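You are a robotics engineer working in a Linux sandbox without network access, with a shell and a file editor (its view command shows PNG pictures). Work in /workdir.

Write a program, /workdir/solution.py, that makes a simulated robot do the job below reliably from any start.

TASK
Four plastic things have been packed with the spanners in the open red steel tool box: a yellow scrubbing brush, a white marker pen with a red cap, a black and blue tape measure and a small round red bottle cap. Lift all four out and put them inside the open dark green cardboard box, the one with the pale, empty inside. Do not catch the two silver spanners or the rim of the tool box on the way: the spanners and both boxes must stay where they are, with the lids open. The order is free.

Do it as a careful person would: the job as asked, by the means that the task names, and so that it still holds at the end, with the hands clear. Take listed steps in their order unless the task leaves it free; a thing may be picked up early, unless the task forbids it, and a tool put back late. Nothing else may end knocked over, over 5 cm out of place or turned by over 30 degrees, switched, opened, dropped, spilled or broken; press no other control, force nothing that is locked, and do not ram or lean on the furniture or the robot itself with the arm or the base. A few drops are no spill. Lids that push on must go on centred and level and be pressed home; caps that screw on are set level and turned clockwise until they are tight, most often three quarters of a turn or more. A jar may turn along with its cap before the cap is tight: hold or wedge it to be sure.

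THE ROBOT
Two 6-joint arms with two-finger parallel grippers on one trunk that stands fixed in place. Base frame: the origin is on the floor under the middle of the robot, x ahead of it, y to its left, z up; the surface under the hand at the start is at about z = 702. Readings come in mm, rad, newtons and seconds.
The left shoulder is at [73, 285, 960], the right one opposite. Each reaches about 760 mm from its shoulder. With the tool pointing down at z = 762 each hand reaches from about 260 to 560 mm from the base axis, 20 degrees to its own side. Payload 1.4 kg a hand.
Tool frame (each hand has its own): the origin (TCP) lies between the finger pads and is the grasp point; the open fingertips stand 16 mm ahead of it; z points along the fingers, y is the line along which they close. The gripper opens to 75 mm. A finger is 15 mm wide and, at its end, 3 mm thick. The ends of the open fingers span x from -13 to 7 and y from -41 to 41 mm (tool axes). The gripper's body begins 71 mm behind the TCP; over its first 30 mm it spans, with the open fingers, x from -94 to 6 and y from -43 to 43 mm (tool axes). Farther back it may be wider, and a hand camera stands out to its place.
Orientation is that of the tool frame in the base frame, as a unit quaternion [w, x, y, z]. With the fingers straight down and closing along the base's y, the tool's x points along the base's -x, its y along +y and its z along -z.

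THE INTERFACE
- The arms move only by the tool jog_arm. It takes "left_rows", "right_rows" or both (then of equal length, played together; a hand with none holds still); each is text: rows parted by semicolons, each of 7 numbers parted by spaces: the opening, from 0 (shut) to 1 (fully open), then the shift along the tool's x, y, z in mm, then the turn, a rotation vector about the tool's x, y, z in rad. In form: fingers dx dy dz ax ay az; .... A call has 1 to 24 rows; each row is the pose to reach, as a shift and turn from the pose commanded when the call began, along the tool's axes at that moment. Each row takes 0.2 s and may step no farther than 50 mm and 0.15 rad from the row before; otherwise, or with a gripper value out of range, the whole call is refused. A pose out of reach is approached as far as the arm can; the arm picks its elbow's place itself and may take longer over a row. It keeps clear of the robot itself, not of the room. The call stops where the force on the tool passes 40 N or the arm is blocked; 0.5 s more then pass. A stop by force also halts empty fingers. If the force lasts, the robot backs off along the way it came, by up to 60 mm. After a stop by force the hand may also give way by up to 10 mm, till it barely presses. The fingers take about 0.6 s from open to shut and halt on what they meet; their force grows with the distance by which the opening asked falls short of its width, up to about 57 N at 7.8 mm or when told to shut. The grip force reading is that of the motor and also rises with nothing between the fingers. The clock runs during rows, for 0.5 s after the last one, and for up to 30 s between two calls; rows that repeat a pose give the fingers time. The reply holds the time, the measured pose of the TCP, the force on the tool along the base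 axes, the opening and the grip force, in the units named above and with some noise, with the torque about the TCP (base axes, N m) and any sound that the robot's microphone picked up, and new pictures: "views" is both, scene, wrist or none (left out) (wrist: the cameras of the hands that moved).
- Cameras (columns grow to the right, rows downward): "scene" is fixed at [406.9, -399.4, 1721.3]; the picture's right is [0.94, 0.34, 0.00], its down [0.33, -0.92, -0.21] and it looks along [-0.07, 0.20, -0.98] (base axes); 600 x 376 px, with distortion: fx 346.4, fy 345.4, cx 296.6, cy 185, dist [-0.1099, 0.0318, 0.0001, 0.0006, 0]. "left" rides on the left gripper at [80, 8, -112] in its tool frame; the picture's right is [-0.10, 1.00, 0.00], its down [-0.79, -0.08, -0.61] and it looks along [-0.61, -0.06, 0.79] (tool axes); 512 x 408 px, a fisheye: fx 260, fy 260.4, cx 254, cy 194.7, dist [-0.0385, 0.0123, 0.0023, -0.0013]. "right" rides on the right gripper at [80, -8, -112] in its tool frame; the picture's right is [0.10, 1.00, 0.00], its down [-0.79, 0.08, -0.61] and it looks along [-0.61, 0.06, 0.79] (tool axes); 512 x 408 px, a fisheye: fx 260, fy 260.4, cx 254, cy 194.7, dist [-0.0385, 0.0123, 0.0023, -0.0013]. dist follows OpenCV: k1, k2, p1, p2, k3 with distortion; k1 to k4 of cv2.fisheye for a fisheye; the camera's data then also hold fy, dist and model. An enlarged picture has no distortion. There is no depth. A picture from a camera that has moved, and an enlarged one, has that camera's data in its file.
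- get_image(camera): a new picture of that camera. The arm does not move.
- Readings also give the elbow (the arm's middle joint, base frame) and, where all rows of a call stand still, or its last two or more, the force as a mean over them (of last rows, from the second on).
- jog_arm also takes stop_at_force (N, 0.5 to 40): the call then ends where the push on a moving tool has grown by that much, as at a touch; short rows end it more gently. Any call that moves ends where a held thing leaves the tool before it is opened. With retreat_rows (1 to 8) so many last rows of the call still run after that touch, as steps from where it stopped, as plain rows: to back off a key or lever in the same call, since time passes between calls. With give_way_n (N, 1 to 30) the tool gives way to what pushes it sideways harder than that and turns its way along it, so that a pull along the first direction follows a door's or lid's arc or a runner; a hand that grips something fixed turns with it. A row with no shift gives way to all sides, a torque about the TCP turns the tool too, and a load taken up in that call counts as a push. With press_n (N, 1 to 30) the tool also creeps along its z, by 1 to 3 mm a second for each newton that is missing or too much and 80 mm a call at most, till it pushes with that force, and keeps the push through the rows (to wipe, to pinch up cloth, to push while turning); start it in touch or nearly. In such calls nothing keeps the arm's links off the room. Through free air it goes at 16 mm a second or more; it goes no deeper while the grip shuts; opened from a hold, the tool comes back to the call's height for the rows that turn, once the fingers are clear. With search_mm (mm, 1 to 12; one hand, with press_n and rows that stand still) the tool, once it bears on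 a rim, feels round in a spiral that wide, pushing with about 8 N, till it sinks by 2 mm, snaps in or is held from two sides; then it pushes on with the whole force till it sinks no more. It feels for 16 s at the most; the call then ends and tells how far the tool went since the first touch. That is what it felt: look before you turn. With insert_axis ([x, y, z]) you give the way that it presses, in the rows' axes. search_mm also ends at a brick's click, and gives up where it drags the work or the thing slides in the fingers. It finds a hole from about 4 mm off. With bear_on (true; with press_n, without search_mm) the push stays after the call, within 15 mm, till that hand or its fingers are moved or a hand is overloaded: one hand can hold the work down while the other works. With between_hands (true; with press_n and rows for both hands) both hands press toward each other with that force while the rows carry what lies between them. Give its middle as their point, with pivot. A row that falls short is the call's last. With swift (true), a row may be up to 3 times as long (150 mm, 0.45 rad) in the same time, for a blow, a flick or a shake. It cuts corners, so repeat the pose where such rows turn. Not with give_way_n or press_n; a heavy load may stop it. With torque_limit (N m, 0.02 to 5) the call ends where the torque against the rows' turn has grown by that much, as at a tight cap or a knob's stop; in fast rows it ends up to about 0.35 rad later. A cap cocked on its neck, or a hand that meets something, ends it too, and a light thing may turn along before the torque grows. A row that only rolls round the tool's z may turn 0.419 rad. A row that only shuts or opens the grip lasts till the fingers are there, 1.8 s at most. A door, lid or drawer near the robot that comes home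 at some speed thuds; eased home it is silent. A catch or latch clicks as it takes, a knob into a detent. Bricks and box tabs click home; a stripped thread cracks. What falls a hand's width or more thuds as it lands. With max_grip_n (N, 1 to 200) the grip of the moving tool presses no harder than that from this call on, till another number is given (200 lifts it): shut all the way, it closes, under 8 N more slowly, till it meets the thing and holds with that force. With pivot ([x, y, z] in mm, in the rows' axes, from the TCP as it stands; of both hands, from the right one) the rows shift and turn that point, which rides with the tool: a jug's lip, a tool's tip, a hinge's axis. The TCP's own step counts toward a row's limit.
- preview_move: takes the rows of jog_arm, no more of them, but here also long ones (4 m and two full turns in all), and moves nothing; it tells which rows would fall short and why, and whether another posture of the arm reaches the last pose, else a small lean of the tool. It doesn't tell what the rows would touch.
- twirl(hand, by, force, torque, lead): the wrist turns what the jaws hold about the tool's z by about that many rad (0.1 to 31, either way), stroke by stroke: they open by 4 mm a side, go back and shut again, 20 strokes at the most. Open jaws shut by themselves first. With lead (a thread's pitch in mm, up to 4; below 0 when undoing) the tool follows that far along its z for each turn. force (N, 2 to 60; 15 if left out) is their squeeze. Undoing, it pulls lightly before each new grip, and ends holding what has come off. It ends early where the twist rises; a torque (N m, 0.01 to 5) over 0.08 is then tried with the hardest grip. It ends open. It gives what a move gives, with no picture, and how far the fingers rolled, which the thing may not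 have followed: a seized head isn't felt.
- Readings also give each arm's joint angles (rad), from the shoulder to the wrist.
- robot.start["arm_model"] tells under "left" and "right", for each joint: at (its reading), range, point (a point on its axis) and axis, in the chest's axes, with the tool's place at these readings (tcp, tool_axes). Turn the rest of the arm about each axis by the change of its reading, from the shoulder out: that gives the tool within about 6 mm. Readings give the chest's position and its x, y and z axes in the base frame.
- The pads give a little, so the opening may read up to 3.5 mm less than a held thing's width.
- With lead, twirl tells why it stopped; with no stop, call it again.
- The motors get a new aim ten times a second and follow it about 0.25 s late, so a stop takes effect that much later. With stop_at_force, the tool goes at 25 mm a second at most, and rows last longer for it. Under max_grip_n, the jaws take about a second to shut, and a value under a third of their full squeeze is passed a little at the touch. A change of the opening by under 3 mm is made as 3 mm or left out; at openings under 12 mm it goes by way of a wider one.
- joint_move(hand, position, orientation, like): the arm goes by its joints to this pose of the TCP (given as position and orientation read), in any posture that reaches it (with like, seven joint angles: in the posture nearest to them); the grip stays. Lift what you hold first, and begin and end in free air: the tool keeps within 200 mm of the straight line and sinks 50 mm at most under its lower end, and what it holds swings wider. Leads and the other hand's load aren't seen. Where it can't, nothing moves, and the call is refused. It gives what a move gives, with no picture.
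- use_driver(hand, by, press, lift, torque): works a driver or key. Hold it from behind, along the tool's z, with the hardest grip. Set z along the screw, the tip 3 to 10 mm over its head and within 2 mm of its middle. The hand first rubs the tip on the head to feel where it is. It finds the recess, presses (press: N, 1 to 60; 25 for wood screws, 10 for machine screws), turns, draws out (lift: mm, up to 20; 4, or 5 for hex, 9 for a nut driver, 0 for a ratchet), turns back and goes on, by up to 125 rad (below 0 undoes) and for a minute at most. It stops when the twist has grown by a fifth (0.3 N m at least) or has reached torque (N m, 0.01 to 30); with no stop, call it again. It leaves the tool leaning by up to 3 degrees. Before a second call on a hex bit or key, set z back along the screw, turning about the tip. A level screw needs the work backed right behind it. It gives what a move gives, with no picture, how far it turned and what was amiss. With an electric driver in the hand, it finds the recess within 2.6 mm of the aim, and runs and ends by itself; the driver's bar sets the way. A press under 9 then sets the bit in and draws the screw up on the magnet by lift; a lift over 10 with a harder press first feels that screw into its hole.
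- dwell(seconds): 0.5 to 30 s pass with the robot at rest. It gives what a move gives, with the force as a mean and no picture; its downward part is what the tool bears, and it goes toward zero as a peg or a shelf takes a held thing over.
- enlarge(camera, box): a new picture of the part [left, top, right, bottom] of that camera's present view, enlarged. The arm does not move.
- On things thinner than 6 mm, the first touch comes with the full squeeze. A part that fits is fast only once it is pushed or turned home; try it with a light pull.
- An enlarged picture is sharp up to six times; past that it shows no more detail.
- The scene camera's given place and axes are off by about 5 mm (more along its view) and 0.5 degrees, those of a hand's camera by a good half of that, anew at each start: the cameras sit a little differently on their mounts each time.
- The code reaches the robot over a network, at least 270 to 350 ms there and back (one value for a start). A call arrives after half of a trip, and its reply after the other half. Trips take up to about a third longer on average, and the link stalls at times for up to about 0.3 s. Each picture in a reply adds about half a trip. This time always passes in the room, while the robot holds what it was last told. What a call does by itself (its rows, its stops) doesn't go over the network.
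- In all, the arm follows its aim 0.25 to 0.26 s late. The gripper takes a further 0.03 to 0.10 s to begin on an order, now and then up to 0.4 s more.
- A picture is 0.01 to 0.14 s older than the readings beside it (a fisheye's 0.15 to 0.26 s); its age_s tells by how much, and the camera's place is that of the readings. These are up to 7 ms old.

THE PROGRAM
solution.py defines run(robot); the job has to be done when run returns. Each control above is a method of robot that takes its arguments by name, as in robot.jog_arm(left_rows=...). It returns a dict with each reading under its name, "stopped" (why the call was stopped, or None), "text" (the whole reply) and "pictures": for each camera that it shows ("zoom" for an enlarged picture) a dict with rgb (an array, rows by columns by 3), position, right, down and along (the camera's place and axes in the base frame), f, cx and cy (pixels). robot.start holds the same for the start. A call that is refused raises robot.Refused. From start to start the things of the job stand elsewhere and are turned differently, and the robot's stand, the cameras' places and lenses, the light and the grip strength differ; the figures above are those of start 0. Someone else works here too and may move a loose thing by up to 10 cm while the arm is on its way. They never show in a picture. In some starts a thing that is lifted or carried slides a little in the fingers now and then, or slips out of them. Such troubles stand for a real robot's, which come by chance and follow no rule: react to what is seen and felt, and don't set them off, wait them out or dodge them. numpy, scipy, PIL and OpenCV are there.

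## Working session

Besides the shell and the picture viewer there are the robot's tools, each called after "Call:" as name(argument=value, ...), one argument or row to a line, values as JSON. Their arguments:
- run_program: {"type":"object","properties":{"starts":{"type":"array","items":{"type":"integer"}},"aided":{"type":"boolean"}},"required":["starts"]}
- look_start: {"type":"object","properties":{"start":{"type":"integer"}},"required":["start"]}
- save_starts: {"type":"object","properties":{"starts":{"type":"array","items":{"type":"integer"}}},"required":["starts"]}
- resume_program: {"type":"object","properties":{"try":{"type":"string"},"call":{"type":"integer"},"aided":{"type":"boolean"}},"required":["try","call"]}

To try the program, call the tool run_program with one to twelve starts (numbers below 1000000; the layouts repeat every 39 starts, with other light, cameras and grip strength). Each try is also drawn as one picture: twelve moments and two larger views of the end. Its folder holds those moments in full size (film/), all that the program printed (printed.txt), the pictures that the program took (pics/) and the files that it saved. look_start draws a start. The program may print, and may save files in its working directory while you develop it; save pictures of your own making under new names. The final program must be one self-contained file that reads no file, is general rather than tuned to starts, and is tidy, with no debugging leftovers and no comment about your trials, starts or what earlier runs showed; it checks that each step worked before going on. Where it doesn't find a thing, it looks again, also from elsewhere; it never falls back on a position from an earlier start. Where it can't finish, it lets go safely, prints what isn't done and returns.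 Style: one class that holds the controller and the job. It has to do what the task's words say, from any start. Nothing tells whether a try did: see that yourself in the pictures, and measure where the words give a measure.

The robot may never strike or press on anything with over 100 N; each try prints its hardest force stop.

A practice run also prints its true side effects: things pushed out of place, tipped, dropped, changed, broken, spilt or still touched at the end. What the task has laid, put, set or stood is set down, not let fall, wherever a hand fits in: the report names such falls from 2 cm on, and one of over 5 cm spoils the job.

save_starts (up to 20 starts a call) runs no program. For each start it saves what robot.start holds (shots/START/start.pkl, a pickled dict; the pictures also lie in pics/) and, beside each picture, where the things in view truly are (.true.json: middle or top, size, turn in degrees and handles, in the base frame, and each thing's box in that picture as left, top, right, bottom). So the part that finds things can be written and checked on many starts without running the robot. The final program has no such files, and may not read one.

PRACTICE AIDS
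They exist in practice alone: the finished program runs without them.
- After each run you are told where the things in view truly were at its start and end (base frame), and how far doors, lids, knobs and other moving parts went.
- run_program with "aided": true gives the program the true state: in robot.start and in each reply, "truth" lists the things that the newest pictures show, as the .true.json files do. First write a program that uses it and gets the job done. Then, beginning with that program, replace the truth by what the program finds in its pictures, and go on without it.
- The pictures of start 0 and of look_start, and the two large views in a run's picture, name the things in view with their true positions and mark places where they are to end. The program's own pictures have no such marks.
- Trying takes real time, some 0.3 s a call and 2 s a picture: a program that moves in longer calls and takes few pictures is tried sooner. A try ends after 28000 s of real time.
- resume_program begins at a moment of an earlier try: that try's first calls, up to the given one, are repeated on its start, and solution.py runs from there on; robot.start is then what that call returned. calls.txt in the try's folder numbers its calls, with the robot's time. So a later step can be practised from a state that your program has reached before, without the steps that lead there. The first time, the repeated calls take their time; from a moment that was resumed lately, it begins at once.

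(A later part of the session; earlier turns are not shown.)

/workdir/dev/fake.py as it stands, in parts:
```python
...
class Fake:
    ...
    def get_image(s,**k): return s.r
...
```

View /workdir/v/a.png

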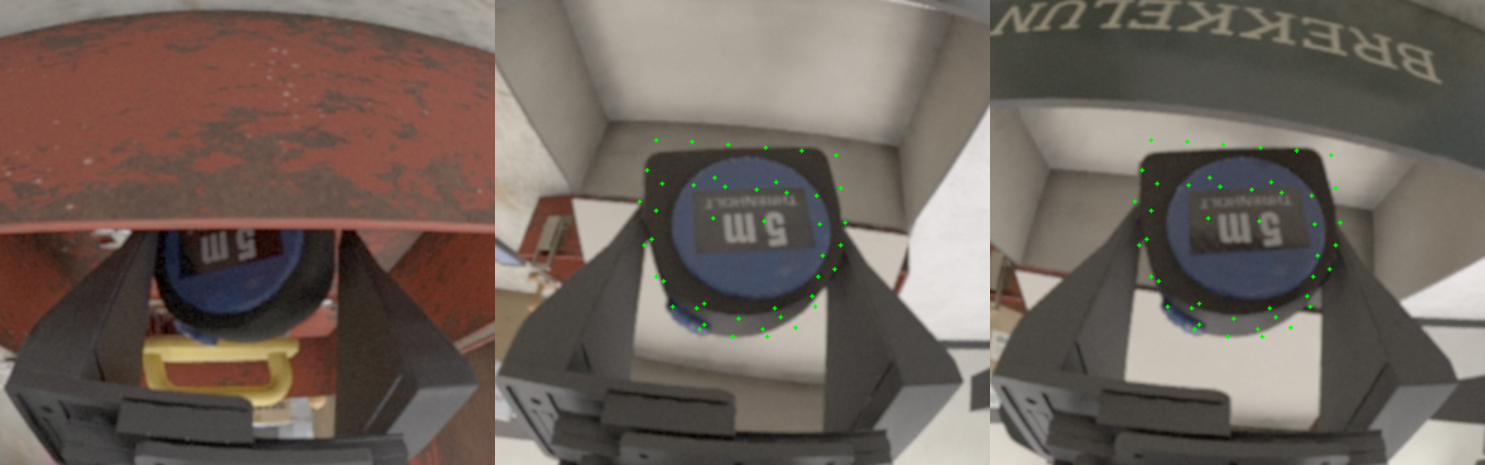

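```bash
cd /workdir && cat > solution.py <<'EOF'
def run(robot):
    for c in ('right', 'scene'):
        r = robot.get_image(camera=c)
        print([x for x in r['truth'] if 'tape' in str(x)[:80]])
EOF
```

```text
(no output)
```

Call:
resume_program(
  try="030_start730581",
  call=42,
  aided=true,
)

```text
start 730581: the program ran to its end; ended at 285 s after 2 calls; force stops 0; side effects: tape measure is still touched; picture: runs/034_start730581/film.png
truly, at the start (base frame, mm): scrubbing brush middle [660.0, 137.0, 747.0], turned -90.0 degrees; green brake pad box middle [464.0, -118.0, 737.0], turned -10.0 degrees; marker pen middle [540.0, 134.0, 714.0], turned -90.0 degrees; tape measure middle [429.0, 174.0, 738.0], turned -90.0 degrees; lid middle [430.0, 84.0, 716.0], turned -90.0 degrees; spanner middle [605.0, 171.0, 709.0], turned -90.0 degrees; spanner middle [490.0, 144.0, 708.0], turned -90.0 degrees; tool box lid middle [550.0, 320.0, 896.0], turned to 100.0 degrees (shut 0.0, open 100.0); green brake pad box lid middle [495.0, 40.0, 840.0], turned to 150.0 degrees (shut 0.0, open 150.0); red tool box middle [550.0, 154.0, 740.0], turned 0.0 degrees; right tool box latch middle [690.0, 25.0, 764.0], turned to 0.0 degrees (shut 0.0, open 60.0)
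truly, at the end (base frame, mm): scrubbing brush middle [660.0, 137.0, 747.0], turned -90.0 degrees; green brake pad box middle [464.0, -117.0, 737.0], turned -11.0 degrees; marker pen middle [436.0, -136.0, 714.0], turned -10.0 degrees; tape measure middle [441.0, 172.0, 738.0], turned -72.0 degrees; spanner middle [605.0, 171.0, 709.0], turned -90.0 degrees; spanner middle [490.0, 144.0, 708.0], turned -90.0 degrees; red tool box middle [550.0, 154.0, 740.0], turned 0.0 degrees; left tool box latch middle [410.0, 25.0, 764.0], turned to 0.0 degrees (shut 0.0, open 60.0); green brake pad box lid middle [496.0, 42.0, 840.0], turned to 150.0 degrees (shut 0.0, open 150.0); tool box lid middle [550.0, 320.0, 896.0], turned to 100.0 degrees (shut 0.0, open 100.0); right tool box latch middle [690.0, 25.0, 764.0], turned to 0.0 degrees (shut 0.0, open 60.0); spark plugs carton middle [715.0, 375.0, 729.0], turned -99.0 degrees
truly, parts that move: tool box lid turns from 0 (shut) to 100 (open) degrees: 100 at the start, 100 to 100 on the way, 100 at the end; green brake pad box lid turns from 0 (shut) to 150 (open) degrees: 150 at the start, 150 to 150 on the way, 150 at the end; right tool box latch turns from 0 (shut) to 60 (open) degrees: 0 at the start, 0 to 0 on the way, 0 at the end; left tool box latch turns from 0 (shut) to 60 (open) degrees: 0 at the start, 0 to 0 on the way, 0 at the end
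[{'name': 'tape measure', 'centre': [441.0, 172.0, 738.0], 'size': [72.0, 32.0, 67.0], 'yaw': -72.0, 'tilt': 0, 'foot_top_z': [705.0, 772.0]}]
[{'name': 'tape measure', 'centre': [441.0, 172.0, 738.0], 'size': [72.0, 32.0, 67.0], 'yaw': -72.0, 'tilt': 0, 'foot_top_z': [705.0, 772.0]}]
```

```bash
cd /workdir && ls && md5sum solution.py dev/final_1.py && wc -l src/*.py
```

```text
dev
kin0.py
pics
py
runs
shots
solution.py
src
src_v1
src_v10
src_v2
src_v3
src_v4
src_v5
src_v6
src_v7
src_v8
src_v9
start0
tab.py
v
8052fb91f926a7d95a4fc994e20ef6df  solution.py
ca96f5b37af0f04154603dc2f8fe58df  dev/final_1.py
   398 src/a_geom.py
   418 src/b_see.py
   175 src/c_ctrl.py
   453 src/d_plan.py
   315 src/e_look.py
   220 src/f_act.py
  1979 total
[290491, 385581, 407392, 976115, 522431, 64300, 222020, 730581, 633997, 347704, 626608, 236860] [19, 27, 37, 23, 26, 28, 32, 33, 13, 19, 34, 13]
[368431, 658322, 824948, 228294, 533737, 835069, 126758, 18957, 400152, 521592, 35680, 854713] [37, 2, 20, 27, 22, 1, 8, 3, 12, 6, 34, 28]
[827939, 385934, 279947, 438929, 85767, 300610, 836518, 559060, 844241, 57457, 905906, 583959] [8, 29, 5, 23, 6, 37, 7, 34, 8, 10, 14, 12]
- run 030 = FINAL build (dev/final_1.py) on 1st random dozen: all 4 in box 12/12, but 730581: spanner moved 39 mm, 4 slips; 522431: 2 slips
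```

```bash
cd /workdir && cp dev/final_1.py solution.py && cat src/d_plan.py
```

```text
    # ------------------------------------------------------------------------------------------ room to move

    def surroundings(self, hand, without=()):
        """Everything that this arm must keep off, as solids."""
        level = FLOOR if len(self.boxes) == 2 else 910      # keep high until the bench has been mapped
        solids = [solid(shift(), (-2000, -2000, 0), (2000, 2000, level), tag='floor')] + TRUNK
        for name, T in self.boxes.items():
            solids += BOXES[name].solids(T)
        for name, T in self.things.items():
            if name not in without:
                solids += thing_solids(name, T, 'packed' if self.place_of(T) == 'card' else name)
        for T in self.bottles:
            solids += thing_solids('bottle', T)
        return solids + (arm_solids(other_than(hand), self.joints(other_than(hand))) if hand else [])

    def room(self, hand, opening, solids, load=None, target=None, floor=6.0):
        """A function from joint angles to the gap left to each solid. load: balls that ride with the tool.
        Gaps that are narrow on purpose (to the floor, to the target) are credited with an allowance."""
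        balls = hand_balls(hand, opening) + ([load] if load is not None else [])
        tags = np.array([s.tag for s in solids])
        allowance = np.zeros((4 + len(balls), len(solids)), np.float32)
        allowance[0, tags == 'trunk'] = FAR
        allowance[4, tags == 'floor'] = floor
        allowance[4, np.isin(tags, SPANNERS)] = 5
        allowance[4:6, tags == target] = 8
        allowance[8:, tags == 'floor'] = floor + 3 + SLIDE
        allowance[8:, np.isin(tags, TO_MOVE + ('card',))] = 5
        allowance[8:, np.isin(tags, SPANNERS)] = SLIDE
        allowance[4:, tags == 'packed'] = NUDGE
        allowance[8:, tags == 'packed'] = NUDGE + 5

        def measure(q):
            links = link_poses(hand, np.atleast_2d(q))
            groups = list(zip(links, LINK_BALLS)) + [(links[-1], b) for b in balls]
            return np.minimum(gaps(groups, solids) + allowance, FAR).min(1)
        return measure

    def room_with(self, grasp):
        """The room for a hand with a load, which may hang lower than it was taken."""
        lower = inverse(grasp.origin) @ shift(z=-SLIDE) @ grasp.origin
        load = np.vstack([balls_of(grasp.name, grasp.carried @ T) for T in (shift(), lower)])
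        return self.room(grasp.hand, grasp.hold.width, self.surroundings(grasp.hand, (grasp.name,)), load)

    def room_now(self, hand, target=None):
        """The room for the hand as it is, with what it holds."""
        arm = self.arms[hand]
        if arm.held:
            return self.room_with(arm.held)
        return self.room(hand, arm.grip * FULL_OPENING, self.surroundings(hand), target=target)

    def slack(self, hand, q):
        """How far these true joint angles are from a limit, from full stretch, or from folding over the shoulder."""
        read = self.as_read(hand, q)
        bend = np.maximum(np.minimum(read[..., 2], q[..., 2] + 0.1) - STRAIGHT, 0)
        upper, fore, wrist = np.moveaxis(np.cumsum(read[..., 1:4], -1), -1, 0)
        out = 20 + 264 * np.sin(upper) + 245 * np.sin(fore) - 60 * np.cos(fore) + 74 * np.sin(wrist)
        return np.min([np.minimum(read - LIMITS[:, 0], LIMITS[:, 1] - read).min(-1), 0.65 * bend ** 2 - 0.05,
                       (out - 110) / 200], axis=0)

    def rate(self, hand, tools, room):
        """Joint angles for the tool poses and what it costs to stand there (infinite where it can't be done)."""
        q = joints_for(hand, tools)
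        slack = self.slack(hand, q)
        cost = np.full(len(q), np.inf)
        able = slack > 0.06
        if able.any():
            gap = room(q[able])
            cost[able] = np.where(gap.min(1) > 5, risk(gap).sum(1) + (0.12 / slack[able]) ** 2, np.inf)
        return q, cost

    # --------------------------------------------------------------------------------------------------- paths

    def way_out(self, hand, q, room):
        """Steps from a tight spot up into open space, by a beam search that keeps the gaps wide."""
        trails, costs = q[None, None], np.zeros(1)
        for _ in range(32):
            if room(trails[0, -1]).min() > 32 or tool_pose(hand, trails[0, -1])[2, 3] > 1060:
                break
            parent = np.arange(240) % len(trails)
            step = RANDOM.normal(size=(240, 6)) * [4, 4, 3, 2 * DEG, 2 * DEG, 2.5 * DEG] + [0, 0, 7, 0, 0, 0]
            step[:len(trails)] = [0, 0, 9, 0, 0, 0]
            s = step.T
            tools = shift(*s[:3]) @ tool_pose(hand, trails[parent, -1]) @ turn(0, s[3]) @ turn(1, s[4]) @ turn(2, s[5])
            new = joints_for(hand, tools)
            slack = self.slack(hand, new)
            cost = (0.7 * costs[parent] + risk(room(new)).sum(1) + (0.08 / np.maximum(slack, 0.002)) ** 2
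                    - 0.04 * s[2])
            best = np.argsort(cost)[:16]
            trails, costs = np.concatenate([trails[parent[best]], new[best, None]], 1), cost[best]
        return trails[0]

    def bridge(self, hand, start, goal, room):
        """A route between two open spots, by trees grown from both ends; None if none is found."""
        need = min(room(start).min() - 1, room(goal).min() - 1, 24)
        trees = [[[start]], [[goal]]]

        def grow(tree, aim):
            route = min(tree, key=lambda r: np.linalg.norm((r[-1] - aim) * LEVER))
            line = resample([route[-1], aim], 14)[1:]
            free = np.cumprod((room(line).min(1) > need) & (self.slack(hand, line) > 0)).sum()
            tree += [route + [line[i]] for i in range(free - 1, -1, -5)]
            return route + [line[free - 1]] if free else route, free == len(line)

        for attempt in range(1500):
            side = attempt % 2
            spread = RANDOM.normal(size=6) * [0.4, 0.5, 0.4, 0.5, 0.4, 0.5] * RANDOM.uniform(0.2, 1.3)
            aim = start + RANDOM.uniform() * (goal - start) + spread - [0, 0.3, 0, 0.15, 0, 0]
            route = grow(trees[side], aim)[0] if attempt else [start]
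            back, met = grow(trees[1 - side], route[-1])
            if met:
                return np.array(back + route[::-1] if side else route + back[::-1])
            need = max(need * 0.998, min(need, 8))
        return None

    def shorten(self, hand, path, room):
        """Straighten stretches of the path, some joints at a time, wherever that leaves room enough."""
        def ease(q):
            return np.minimum(np.c_[room(q).min(1), 200 * self.slack(hand, q)], 30)

        for _ in range(3):
            path = resample(path, 12)
            before = ease(path)
            for _ in range(40):
                i, j = np.sort(RANDOM.choice(len(path), 2, replace=False)) + [0, 1]
                joints = RANDOM.uniform(size=6) < RANDOM.uniform(0.3, 1.3)
                trial = np.where(joints, np.linspace(path[i], path[j - 1], j - i), path[i:j])
                if (ease(trial) > before[i:j] - 0.01).all():
                    path[i:j] = trial
        return path

    def relax(self, hand, path, room, rounds, loaded=False):
        """Pull the path short and smooth while pushing it away from obstacles and joint limits."""
        if loaded:
            fence = ConvexHull(np.vstack([self.footprints(), tool_pose(hand, path[0])[:2, 3]])).equations
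            up = tool_pose(hand, path[0])[2, :3]

        def field(q):
            gap = room(q)
            cost = risk(gap, 22).sum(1) + (0.08 / np.maximum(self.slack(hand, q), 0.01)) ** 2
            if loaded:      # carry over the boxes, and upright
                tools = tool_pose(hand, q)
                beyond = (tools[:, :2, 3] @ fence[:, :2].T + fence[:, 2]).max(1) + 40
                cost += (np.maximum(beyond, 0) / 35) ** 2 + 4 * (1 - tools[:, 2, :3] @ up)
            return cost, gap.min()

        def total(p):
            length = np.linalg.norm(np.diff(p, axis=0) * LEVER, axis=1).sum()
            cost, tightest = field(resample(p, 5))
            return (cost[1:] + cost[:-1] + 1).mean() * length, tightest

        (cost, tightest), stride, history = total(path), 4.0, [np.inf] * 15
        for _ in range(rounds):
            trial, history = resample(path, 10), history + [cost]
            n = len(trial) - 2
            if n < 1 or cost > 0.98 * history[-16]:
                break
            probes = trial[1:-1, None] + np.vstack([np.zeros(6), np.diag(0.7 / LEVER)])
            values = field(probes.reshape(-1, 6))[0].reshape(n, 7)
            slope = (values[:, 1:] - values[:, :1]) / 0.7
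            slope -= np.diff(trial * LEVER, 2, axis=0) * (0.5 + np.minimum(values[:, :1], 1.5)) / 100
            along = (trial[2:] - trial[:-2]) * LEVER
            slope -= along * ((slope * along).sum(1) / ((along ** 2).sum(1) + 1e-6))[:, None]
            slope /= np.maximum(np.linalg.norm(slope, axis=1, keepdims=True) / 0.4, 1)
            step = np.linalg.solve(RANDOM.uniform(2.02, 2.4) * np.eye(n) - np.eye(n, k=1) - np.eye(n, k=-1), slope)
            trial[1:-1] -= stride * step / max(np.linalg.norm(step, axis=1).max(), 1e-6) / LEVER
            trial_cost, trial_tightest = total(trial)
            if trial_cost < cost and trial_tightest >= min(tightest, 8) - 0.01:
                path, cost, tightest, stride = trial, trial_cost, trial_tightest, min(stride * 1.4, 16)
            else:
                stride = stride / 2 if stride > 1 else 6.0
        return path

    def is_clear(self, hand, path, room, gap=5):
        """Does the path keep within reach and leave this gap, or about as much as its ends do?"""
        path = resample(path, 4)
        left, slack = room(path).min(1), self.slack(hand, path)
        return left.min() > min(left[0] - 2, left[-1] - 2, gap) and slack.min() > min(slack[0] - 0.005, 0)

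    def route(self, hand, start, goal, room, loaded=False):
        """A clear path in true joint angles; None if none is found."""
        if self.slack(hand, goal) < 0:
            return None
        line = resample([start, goal], 5)
        if len(line) < 30 and self.is_clear(hand, line, room, 8):
            return self.relax(hand, line, room, 30)
        for _ in range(2):
            head, tail = self.way_out(hand, start, room), self.way_out(hand, goal, room)
            middle = self.bridge(hand, head[-1], tail[-1], room)
            if middle is not None:
                path = self.shorten(hand, np.vstack([head, middle, tail[::-1]]), room)
                path = resample(self.relax(hand, path, room, 60, loaded), 5)
                for i in range(len(path) - 8, 0, -12):      # each tight stretch once more, by itself
                    a, b = max(i - 24, 0), i + 8
                    if room(path[a:b]).min() < 22:
                        stretch = resample(self.relax(hand, path[a:b], room, 25, loaded), 5)
                        path = np.vstack([path[:a], stretch, path[b:]])
                if self.is_clear(hand, path, room):
                    return path
        return None

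    def path_to(self, hand, goal, room, loaded=False):
        path = self.route(hand, self.joints(hand), goal, room, loaded)
        if path is None:
            raise RuntimeError(f'there is no clear path for the {hand} arm')
        return path

    def bend(self, hand, path, goal, room):
        """The path, changed to end at a new goal and to suit what has just been seen."""
        bent = self.relax(hand, resample(path + np.linspace(0, 1, len(path))[:, None] * (goal - path[-1]), 3), room, 20)
        return bent if self.is_clear(hand, bent, room) else self.path_to(hand, goal, room)

    # ------------------------------------------------------------------------------------- grasps and places

    def grasps(self, name, T, hand, without=(), spare=24, lift=0):
        """The good ways for this hand to take the thing at T, best first.
        spare: how much wider than the thing the fingers open; lift: how far their tips keep off the floor."""
        others = self.surroundings(None, (*without, name))
        solids, level, found = others + thing_solids(name, T), level_of(name, T), []
        for h in SHAPES[name].holds:
            axis, point = T[:3, :3] @ h.axis, apply(T, h.point)[0]
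            if abs(axis[2]) > 0.5 or sum(h is miss for miss in self.misses) > 1:       # it has failed twice
                continue
            opening = min(h.width + spare, FULL_OPENING)
            flip, skew, roll, pitch = grid((-90, 90), h.skews, h.rolls, range(-50, 31, 10)) * DEG
            square = np.sign(flip) * np.arcsin(axis[2]) if h.flat else roll
            tools, squared = (shift(*point) @ turn(2, np.arctan2(axis[1], axis[0]) + flip + a) @ DOWN @ turn(0, b)
                              @ turn(1, pitch) @ shift(1, 0, -6) for a, b in ((skew, roll), (0, square)))
            tips = hand_balls(hand, opening)[0]
            rise = level + 1.5 + min(lift, point[2] - level - 4) - (apply(tools, tips)[..., 2] - tips[:, 3]).min(1)
            rise = shift(z=rise if point[2] < level + 14 else np.maximum(rise, 0))
            tools, carried = rise @ tools, inverse(rise @ squared) @ T      # the pads square the thing as they shut
            q, cost = self.rate(hand, tools, self.room(hand, opening, solids, target=name, floor=FAR))
            cost += (h.cost + lift + (pitch / (40 * DEG)) ** 2 + (skew / (9 * DEG)) ** 2
                     + 2 * (roll / max(max(h.rolls) * DEG, 0.1)) ** 2)
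            shut = gaps([(tools, np.vstack(hand_balls(hand, h.width)[:2]))], others[1:]).min((1, 2))
            found += [Record(name=name, hand=hand, hold=h, opening=opening, tool=tools[i], q=q[i], cost=cost[i],
                             carried=carried[i], origin=T)      # nothing else may come between the fingers
                      for i in np.flatnonzero(np.isfinite(cost) & (shut > -1))]
        return sorted(found, key=lambda g: g.cost)

    def choice_of_grasps(self, name, T, without=(), count=14, extra=0):
        """For each hand some good grasps that differ, with an extra cost on each."""
        choice = []
        for hand in HANDS:
            kept, found = [], self.grasps(name, T, hand, without)
            if not found or found[0].cost > AWKWARD / 2:
                found += [g for spare, lift in ((12, 0), (24, 4), (12, 4), (24, 9))
                          for g in self.grasps(name, T, hand, without, spare, lift)]
            found.sort(key=lambda g: g.cost)
            while found and len(kept) < count:
                kept.append(found[0])
                offsets = np.array([g.carried for g in found]) - found[0].carried
                apart = np.linalg.norm(offsets / [0.42, 0.42, 0.42, 18], axis=(1, 2))
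                found = [g for g, distance in zip(found, apart) if distance > 1]
            for g in kept:
                g.cost += extra + (self.arms[hand].seen_at is None)
            choice += kept
        return sorted(choice, key=lambda g: g.cost)

    def spots(self, name, T, box, without=(), stack=False):
        """Poses in which the thing, lying as it does at T, fits on the floor of a box, and what each costs.
        With stack it may also go on top of a low thing, which is the worse the more easily it tips."""
        half, poses = np.array(BOXES[box].half) - [10, 7], []
        *steps, yaw_step = (18, 7, 15) if box == 'card' else (18, 25, 30)
        for yaw in np.arange(0, 360, yaw_step) * DEG:
            outline = apply(turn(2, yaw) @ attitude_of(T), corners_of(name))[:, :2]
            low, high = -half - outline.min(0), half - outline.max(0)
            if (low < high).all():
                x, y = grid(*[np.linspace(a, b, int((b - a) / step) + 2) for a, b, step in zip(low, high, steps)])
                poses.append(planar(x, y, yaw))
        poses = RANDOM.permutation(np.concatenate(poses))
        if box == 'card' and name in self.berths:       # try many close to the place that was meant for it
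            close = planar(*(self.berths[name] + RANDOM.normal(size=(450, 3)) * [9, 6, 7 * DEG]).T)
            outlines = apply(close @ attitude_of(T), corners_of(name))[..., :2]
            poses = np.vstack([close[(np.abs(outlines) < CARD_HALF).all((1, 2))], poses])
        poses = set_down(name, self.boxes[box] @ poses @ attitude_of(T), FLOOR)
        solids, found = self.surroundings(None, (*without, name)), []
        leeway = [SHAPES[name].leeway + 2 * (s.tag == 'packed') for s in solids[1:]]
        size, barred = np.ptp(apply(attitude_of(T), corners_of(name)), axis=0), np.ones(len(poses), bool)
        for rise in (0, 8, 20, 24, 33) if stack else (0,):
            gap = gaps([(shift(z=rise) @ poses, filling_of(name))], solids[1:])[:, 0]
            free = np.flatnonzero(barred & (gap.min(1) > 0))[:300 if rise else 900]
            extra = 20 + 2 * rise * (size[2] / size[:2].min()) ** 2 if rise else 0
            found.append((shift(z=rise) @ poses[free], risk(gap[free] + leeway).sum(1) + extra))
            barred &= gap.min(1) <= 0
        return *map(np.concatenate, zip(*found)), solids

    def releases(self, grasp):
        """Poses of the tool, in the frame of the thing at rest, from which it can be let go; each with its cost."""
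        name, T = grasp.name, grasp.origin
        tool, tips = T @ inverse(grasp.carried), hand_balls(grasp.hand, grasp.hold.width + 12)[0]
        level = planar(*T[:2, 3], np.arctan2(-tool[0, 1], tool[1, 1]), T[2, 3])
        for roll, pitch in [(0, 0), (0, -10), (0, 10)] + [(roll, 0) for roll in SHAPES[name].leans]:
            lean = level @ turn(0, roll * DEG) @ turn(1, pitch * DEG) @ inverse(level)
            lowest = min(level_of(name, lean @ T), apply(lean @ tool, tips)[:, 2].min() - 2)
            yield inverse(T) @ shift(z=level_of(name, T) - lowest) @ lean @ tool, abs(roll) / 8 + abs(pitch) / 3

    def placings(self, grasps, poses, costs, solids):
        """For each pose of the thing, the cheapest of the grasps that can set it down there; best first."""
        best, lowest = {}, np.full(len(poses), np.inf)
        for g in grasps:
            room = self.room(g.hand, g.hold.width + 12, solids, floor=FAR)
            for release, extra in self.releases(g):
                todo = np.flatnonzero(lowest > costs + g.cost + extra + 2)
                if len(todo):
                    tools = poses[todo] @ release
                    q, cost = self.rate(g.hand, tools, room)
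                    cost += costs[todo] + g.cost + extra + 0.15 * np.abs(q - g.q).max(1)
                    for k in np.flatnonzero(cost < lowest[todo]):
                        best[todo[k]] = Record(grasp=g, thing=poses[todo[k]], tool=tools[k], q=q[k], cost=cost[k])
                        lowest[todo[k]] = cost[k]
        return sorted(best.values(), key=lambda p: p.cost)

    def options(self, name, box, without=(), stack=False):
        """Ways to move the thing into a box, best first."""
        T = self.things[name]
        return self.placings(self.choice_of_grasps(name, T, without), *self.spots(name, T, box, without, stack))

    def prospects(self, name, without, stack):
        """Ways to pack the thing; if it is hard to take, also those that a shift to a handier place may open up."""
        T = self.things.get(name, shift())
        spots = self.spots(name, T, 'card', without, stack)
        grasps = self.choice_of_grasps(name, T, without) if name in self.things else []
        ways = self.placings(grasps, *spots)
        if ways and ways[0].grasp.cost < AWKWARD:
            return ways
        handy = set_down(name, self.boxes['card'] @ attitude_of(T), FLOOR)
        return self.placings(grasps + self.choice_of_grasps(name, handy, TO_MOVE, 4, AWKWARD), *spots)

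    def leave_room(self, options, later, stack=False):
        """The option that is cheapest once the things that come later have been fitted in as well, and that cost."""
        names, lists = [options[0].grasp.name], [options]
        for name in later:
            ways = self.prospects(name, names, stack)
            if ways:
                names, lists = names + [name], lists + [ways]
        lists = [ways[:100] + ways[100::len(ways) // 300 + 1] for ways in lists]

        def hindrance(first, second):
            ways = lists[second]
            solids = [s for way in lists[first] for s in thing_solids(names[first], way.thing)]
            tools, grasp = np.array([way.tool for way in ways]), ways[0].grasp
            groups = [(np.array([way.thing for way in ways]), filling_of(names[second]))]
            groups += [(tools, balls) for balls in hand_balls(grasp.hand, grasp.hold.width + 12)[:3]]
            gap = gaps(groups, solids).reshape(len(ways), len(groups), len(lists[first]), -1).min(3).T
            of_thing, of_hand = gap[:, 0], gap[:, 1:].min(1) + NUDGE
            leeway = min(SHAPES[names[i]].leeway for i in (first, second)) + 2
            return risk(np.minimum(of_thing + leeway, of_hand)) + CLASH * ((of_thing < 0.5) | (of_hand < 7.5))

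        order = sorted(range(len(names)), key=lambda i: TO_FIND.index(names[i]))       # the bulkiest first
        picks, costs = np.zeros((1, 0), int), np.zeros(1)
        for n, i in enumerate(order):
            total = costs[:, None] + [way.cost for way in lists[i]]
            for column, j in enumerate(order[:n]):
                total += (hindrance(j, i) if j < i else hindrance(i, j).T)[picks[:, column]]
            rows, new = np.unravel_index(np.argsort(total, axis=None)[:6000], total.shape)
            picks, costs = np.c_[picks[rows], new], total[rows, new]
        for i, pick in zip(order, picks[0]):
            berth = inverse(self.boxes['card']) @ lists[i][pick].thing
            self.berths[names[i]] = np.r_[berth[:2, 3], yaw_of(berth)]
        DEBUG('pack', [(names[i][:4], round(float(lists[i][k].cost), 1)) for i, k in zip(order, picks[0])], costs[0])
        return lists[0][picks[0, order.index(0)]], costs[0]

    def best_repacking(self, name, packed, within):
        """A move within the green box that brings the cost of packing this thing under that; None if none does."""
        found = [(None, within)]
        for other in packed:
            ways = self.options(name, 'card', (other,), stack=True) and self.options(other, 'card')
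            if ways:
                found.append(self.leave_room(ways, [name], stack=True))
        return min(found, key=lambda pair: pair[1])[0]

    def drags(self, name, hand):
        """Ways to slide the thing along under the shut fingertips: the tool's poses, and where the thing ends."""
        T, solids = self.things[name], self.surroundings(None, (name,))
        corners, tips = apply(T, corners_of(name)), hand_balls(hand, 0)[0]
        top = np.r_[corners[:, :2].mean(0), corners[:, 2].max()]
        room = self.room(hand, 0, solids, floor=FAR)

        def touching(p):
            x, y, yaw, roll, pitch = p.T
            tools = turn(2, yaw) @ DOWN @ turn(0, roll) @ turn(1, pitch)
            points = apply(tools, tips)
            weight = np.exp(points[..., 2:].min(1, keepdims=True) - points[..., 2:])
            return shift(x, y, 1.5) @ shift(*(top - (points * weight).sum(1) / weight.sum(1)).T) @ tools

        def ease(p):
            q = joints_for(hand, shift(z=HOVER / 2) @ touching(p))
            return -(risk(room(q)).sum(1) + risk(100 * self.slack(hand, q), 12) + (p ** 2) @ [0.04, 0.04, 0, 2, 2])

        guesses = RANDOM.uniform(-1, 1, (3000, 5)) * [3, 3, np.pi, 0.9, 0.7]
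        first = climb(ease, guesses, np.array([2, 2, 0.3, 0.15, 0.15]), 14, 200)[0]
        others, part, ways = [s for s in solids if s.tag != 'floor'], np.linspace(0, 1, 8)[:, None], []
        _, width, height = np.ptp(apply(attitude_of(T), corners_of(name)), axis=0)
        for length, heading in product((40, 65, 90), np.arange(0, 360, 20) * DEG):
            stroke = length * np.array([np.cos(heading), np.sin(heading)])
            things = shift(*(part * stroke).T) @ T
            gap = gaps([(things, filling_of(name))], others)[:, 0]
            if (gap > np.minimum(gap[0] - 1, 12)).all():
                strokes = [touching(first + part * np.r_[stroke, 0, -upright * first[3:]])
                           for upright in (0, 0.25, 0.5, 0.75, 1)]
                costs = [self.rate(hand, shift(z=HOVER / 2) @ tools, room)[1].max() for tools in strokes]
                tipping = (height / width * np.sin(heading - yaw_of(T))) ** 4
                ways.append(Record(name=name, hand=hand, tools=strokes[np.argmin(costs)], thing=things[-1],
                                   cost=min(costs) + risk(gap[4:].min()) + length / 60 + tipping))
        return ways

    def needs_righting(self, name):
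        return name == 'brush' and self.things[name][2, 2] < 0.9

    def rightings(self, name):
        """Ways to set the toppled brush down in the tool box so nearly upright that it rocks onto its bristles."""
        T = self.things[name]
        tilted = turn(0, np.sign(T[2, 1]) * 26 * DEG)
        return self.placings(self.choice_of_grasps(name, T), *self.spots(name, tilted, 'steel'))

    def best_shift(self, name, within, without=()):
        """A drag, or a move within the tool box, that brings the cost of packing the thing under this; or None."""
        T = self.things[name]
        shifts = self.rightings(name) if self.needs_righting(name) else self.options(name, 'steel')
        if name != 'brush':
            shifts += [drag for hand in HANDS for drag in self.drags(name, hand)]
        spots, tried, best, limit = None, [T], None, RASH + 2 * self.tries[name]
        size = np.ptp(corners_of(name)[:, 0]) / 2 * (name not in ROUND)
        for way in sorted(shifts, key=lambda way: way.cost):
            end = settled(name, way.thing)
            apart = [np.linalg.norm((end - other)[:2] * [size, 0, size, 1]) for other in tried]
            if len(tried) <= 40 and way.cost < min(limit, within - 4) and min(apart) > 14 + size / 4:
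                tried.append(end)
                spots = spots or self.spots(name, end, 'card', without)
                grasps = [g for g in self.choice_of_grasps(name, end, count=5) if way.cost + g.cost < within]
                way.after = min([then.cost for then in self.placings(grasps, *spots)], default=np.inf)
                if way.cost + way.after < within:
                    best, within = way, way.cost + way.after
        return best

    def viewpoint(self, hand, points):
        """Joint angles of a roomy pose from which the hand's camera sees most of the points, and that share."""
        solids, arm = self.surroundings(hand), self.arms[hand]
        yaw, roll, pitch, far = RANDOM.uniform((-np.pi, -0.8, -0.8, 210), (np.pi, 0.8, 0.8, 380), (3000, 4)).T
        tools = (shift(*points[RANDOM.integers(len(points), size=3000)].T) @ turn(2, yaw) @ DOWN @ turn(0, roll)
                 @ turn(1, pitch) @ shift(0.26 * far - 80, 0, 112 - 0.97 * far))
        room = self.room(hand, FULL_OPENING, solids)
        q, cost = self.rate(hand, tools, lambda q: room(q) - (12 if arm.seen_at is None else 0))
        cost += 0.3 * np.abs(q - self.joints(hand)).max(1) + far / 400
        points = points[RANDOM.permutation(len(points))[:150]]
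        options = [(np.inf, None, 0)]
        for i in np.argsort(cost)[:min(150, np.isfinite(cost).sum())]:
            view = Record(pose=tools[i] @ arm.mount, lens=self.robot.start['pictures'][hand])
            share = in_sight(view, points, solids + hand_solids(tools[i], FULL_OPENING)).mean()
            options.append((cost[i] - 6 * share, q[i], share))
        return min(options, key=lambda option: option[0])[1:]
```

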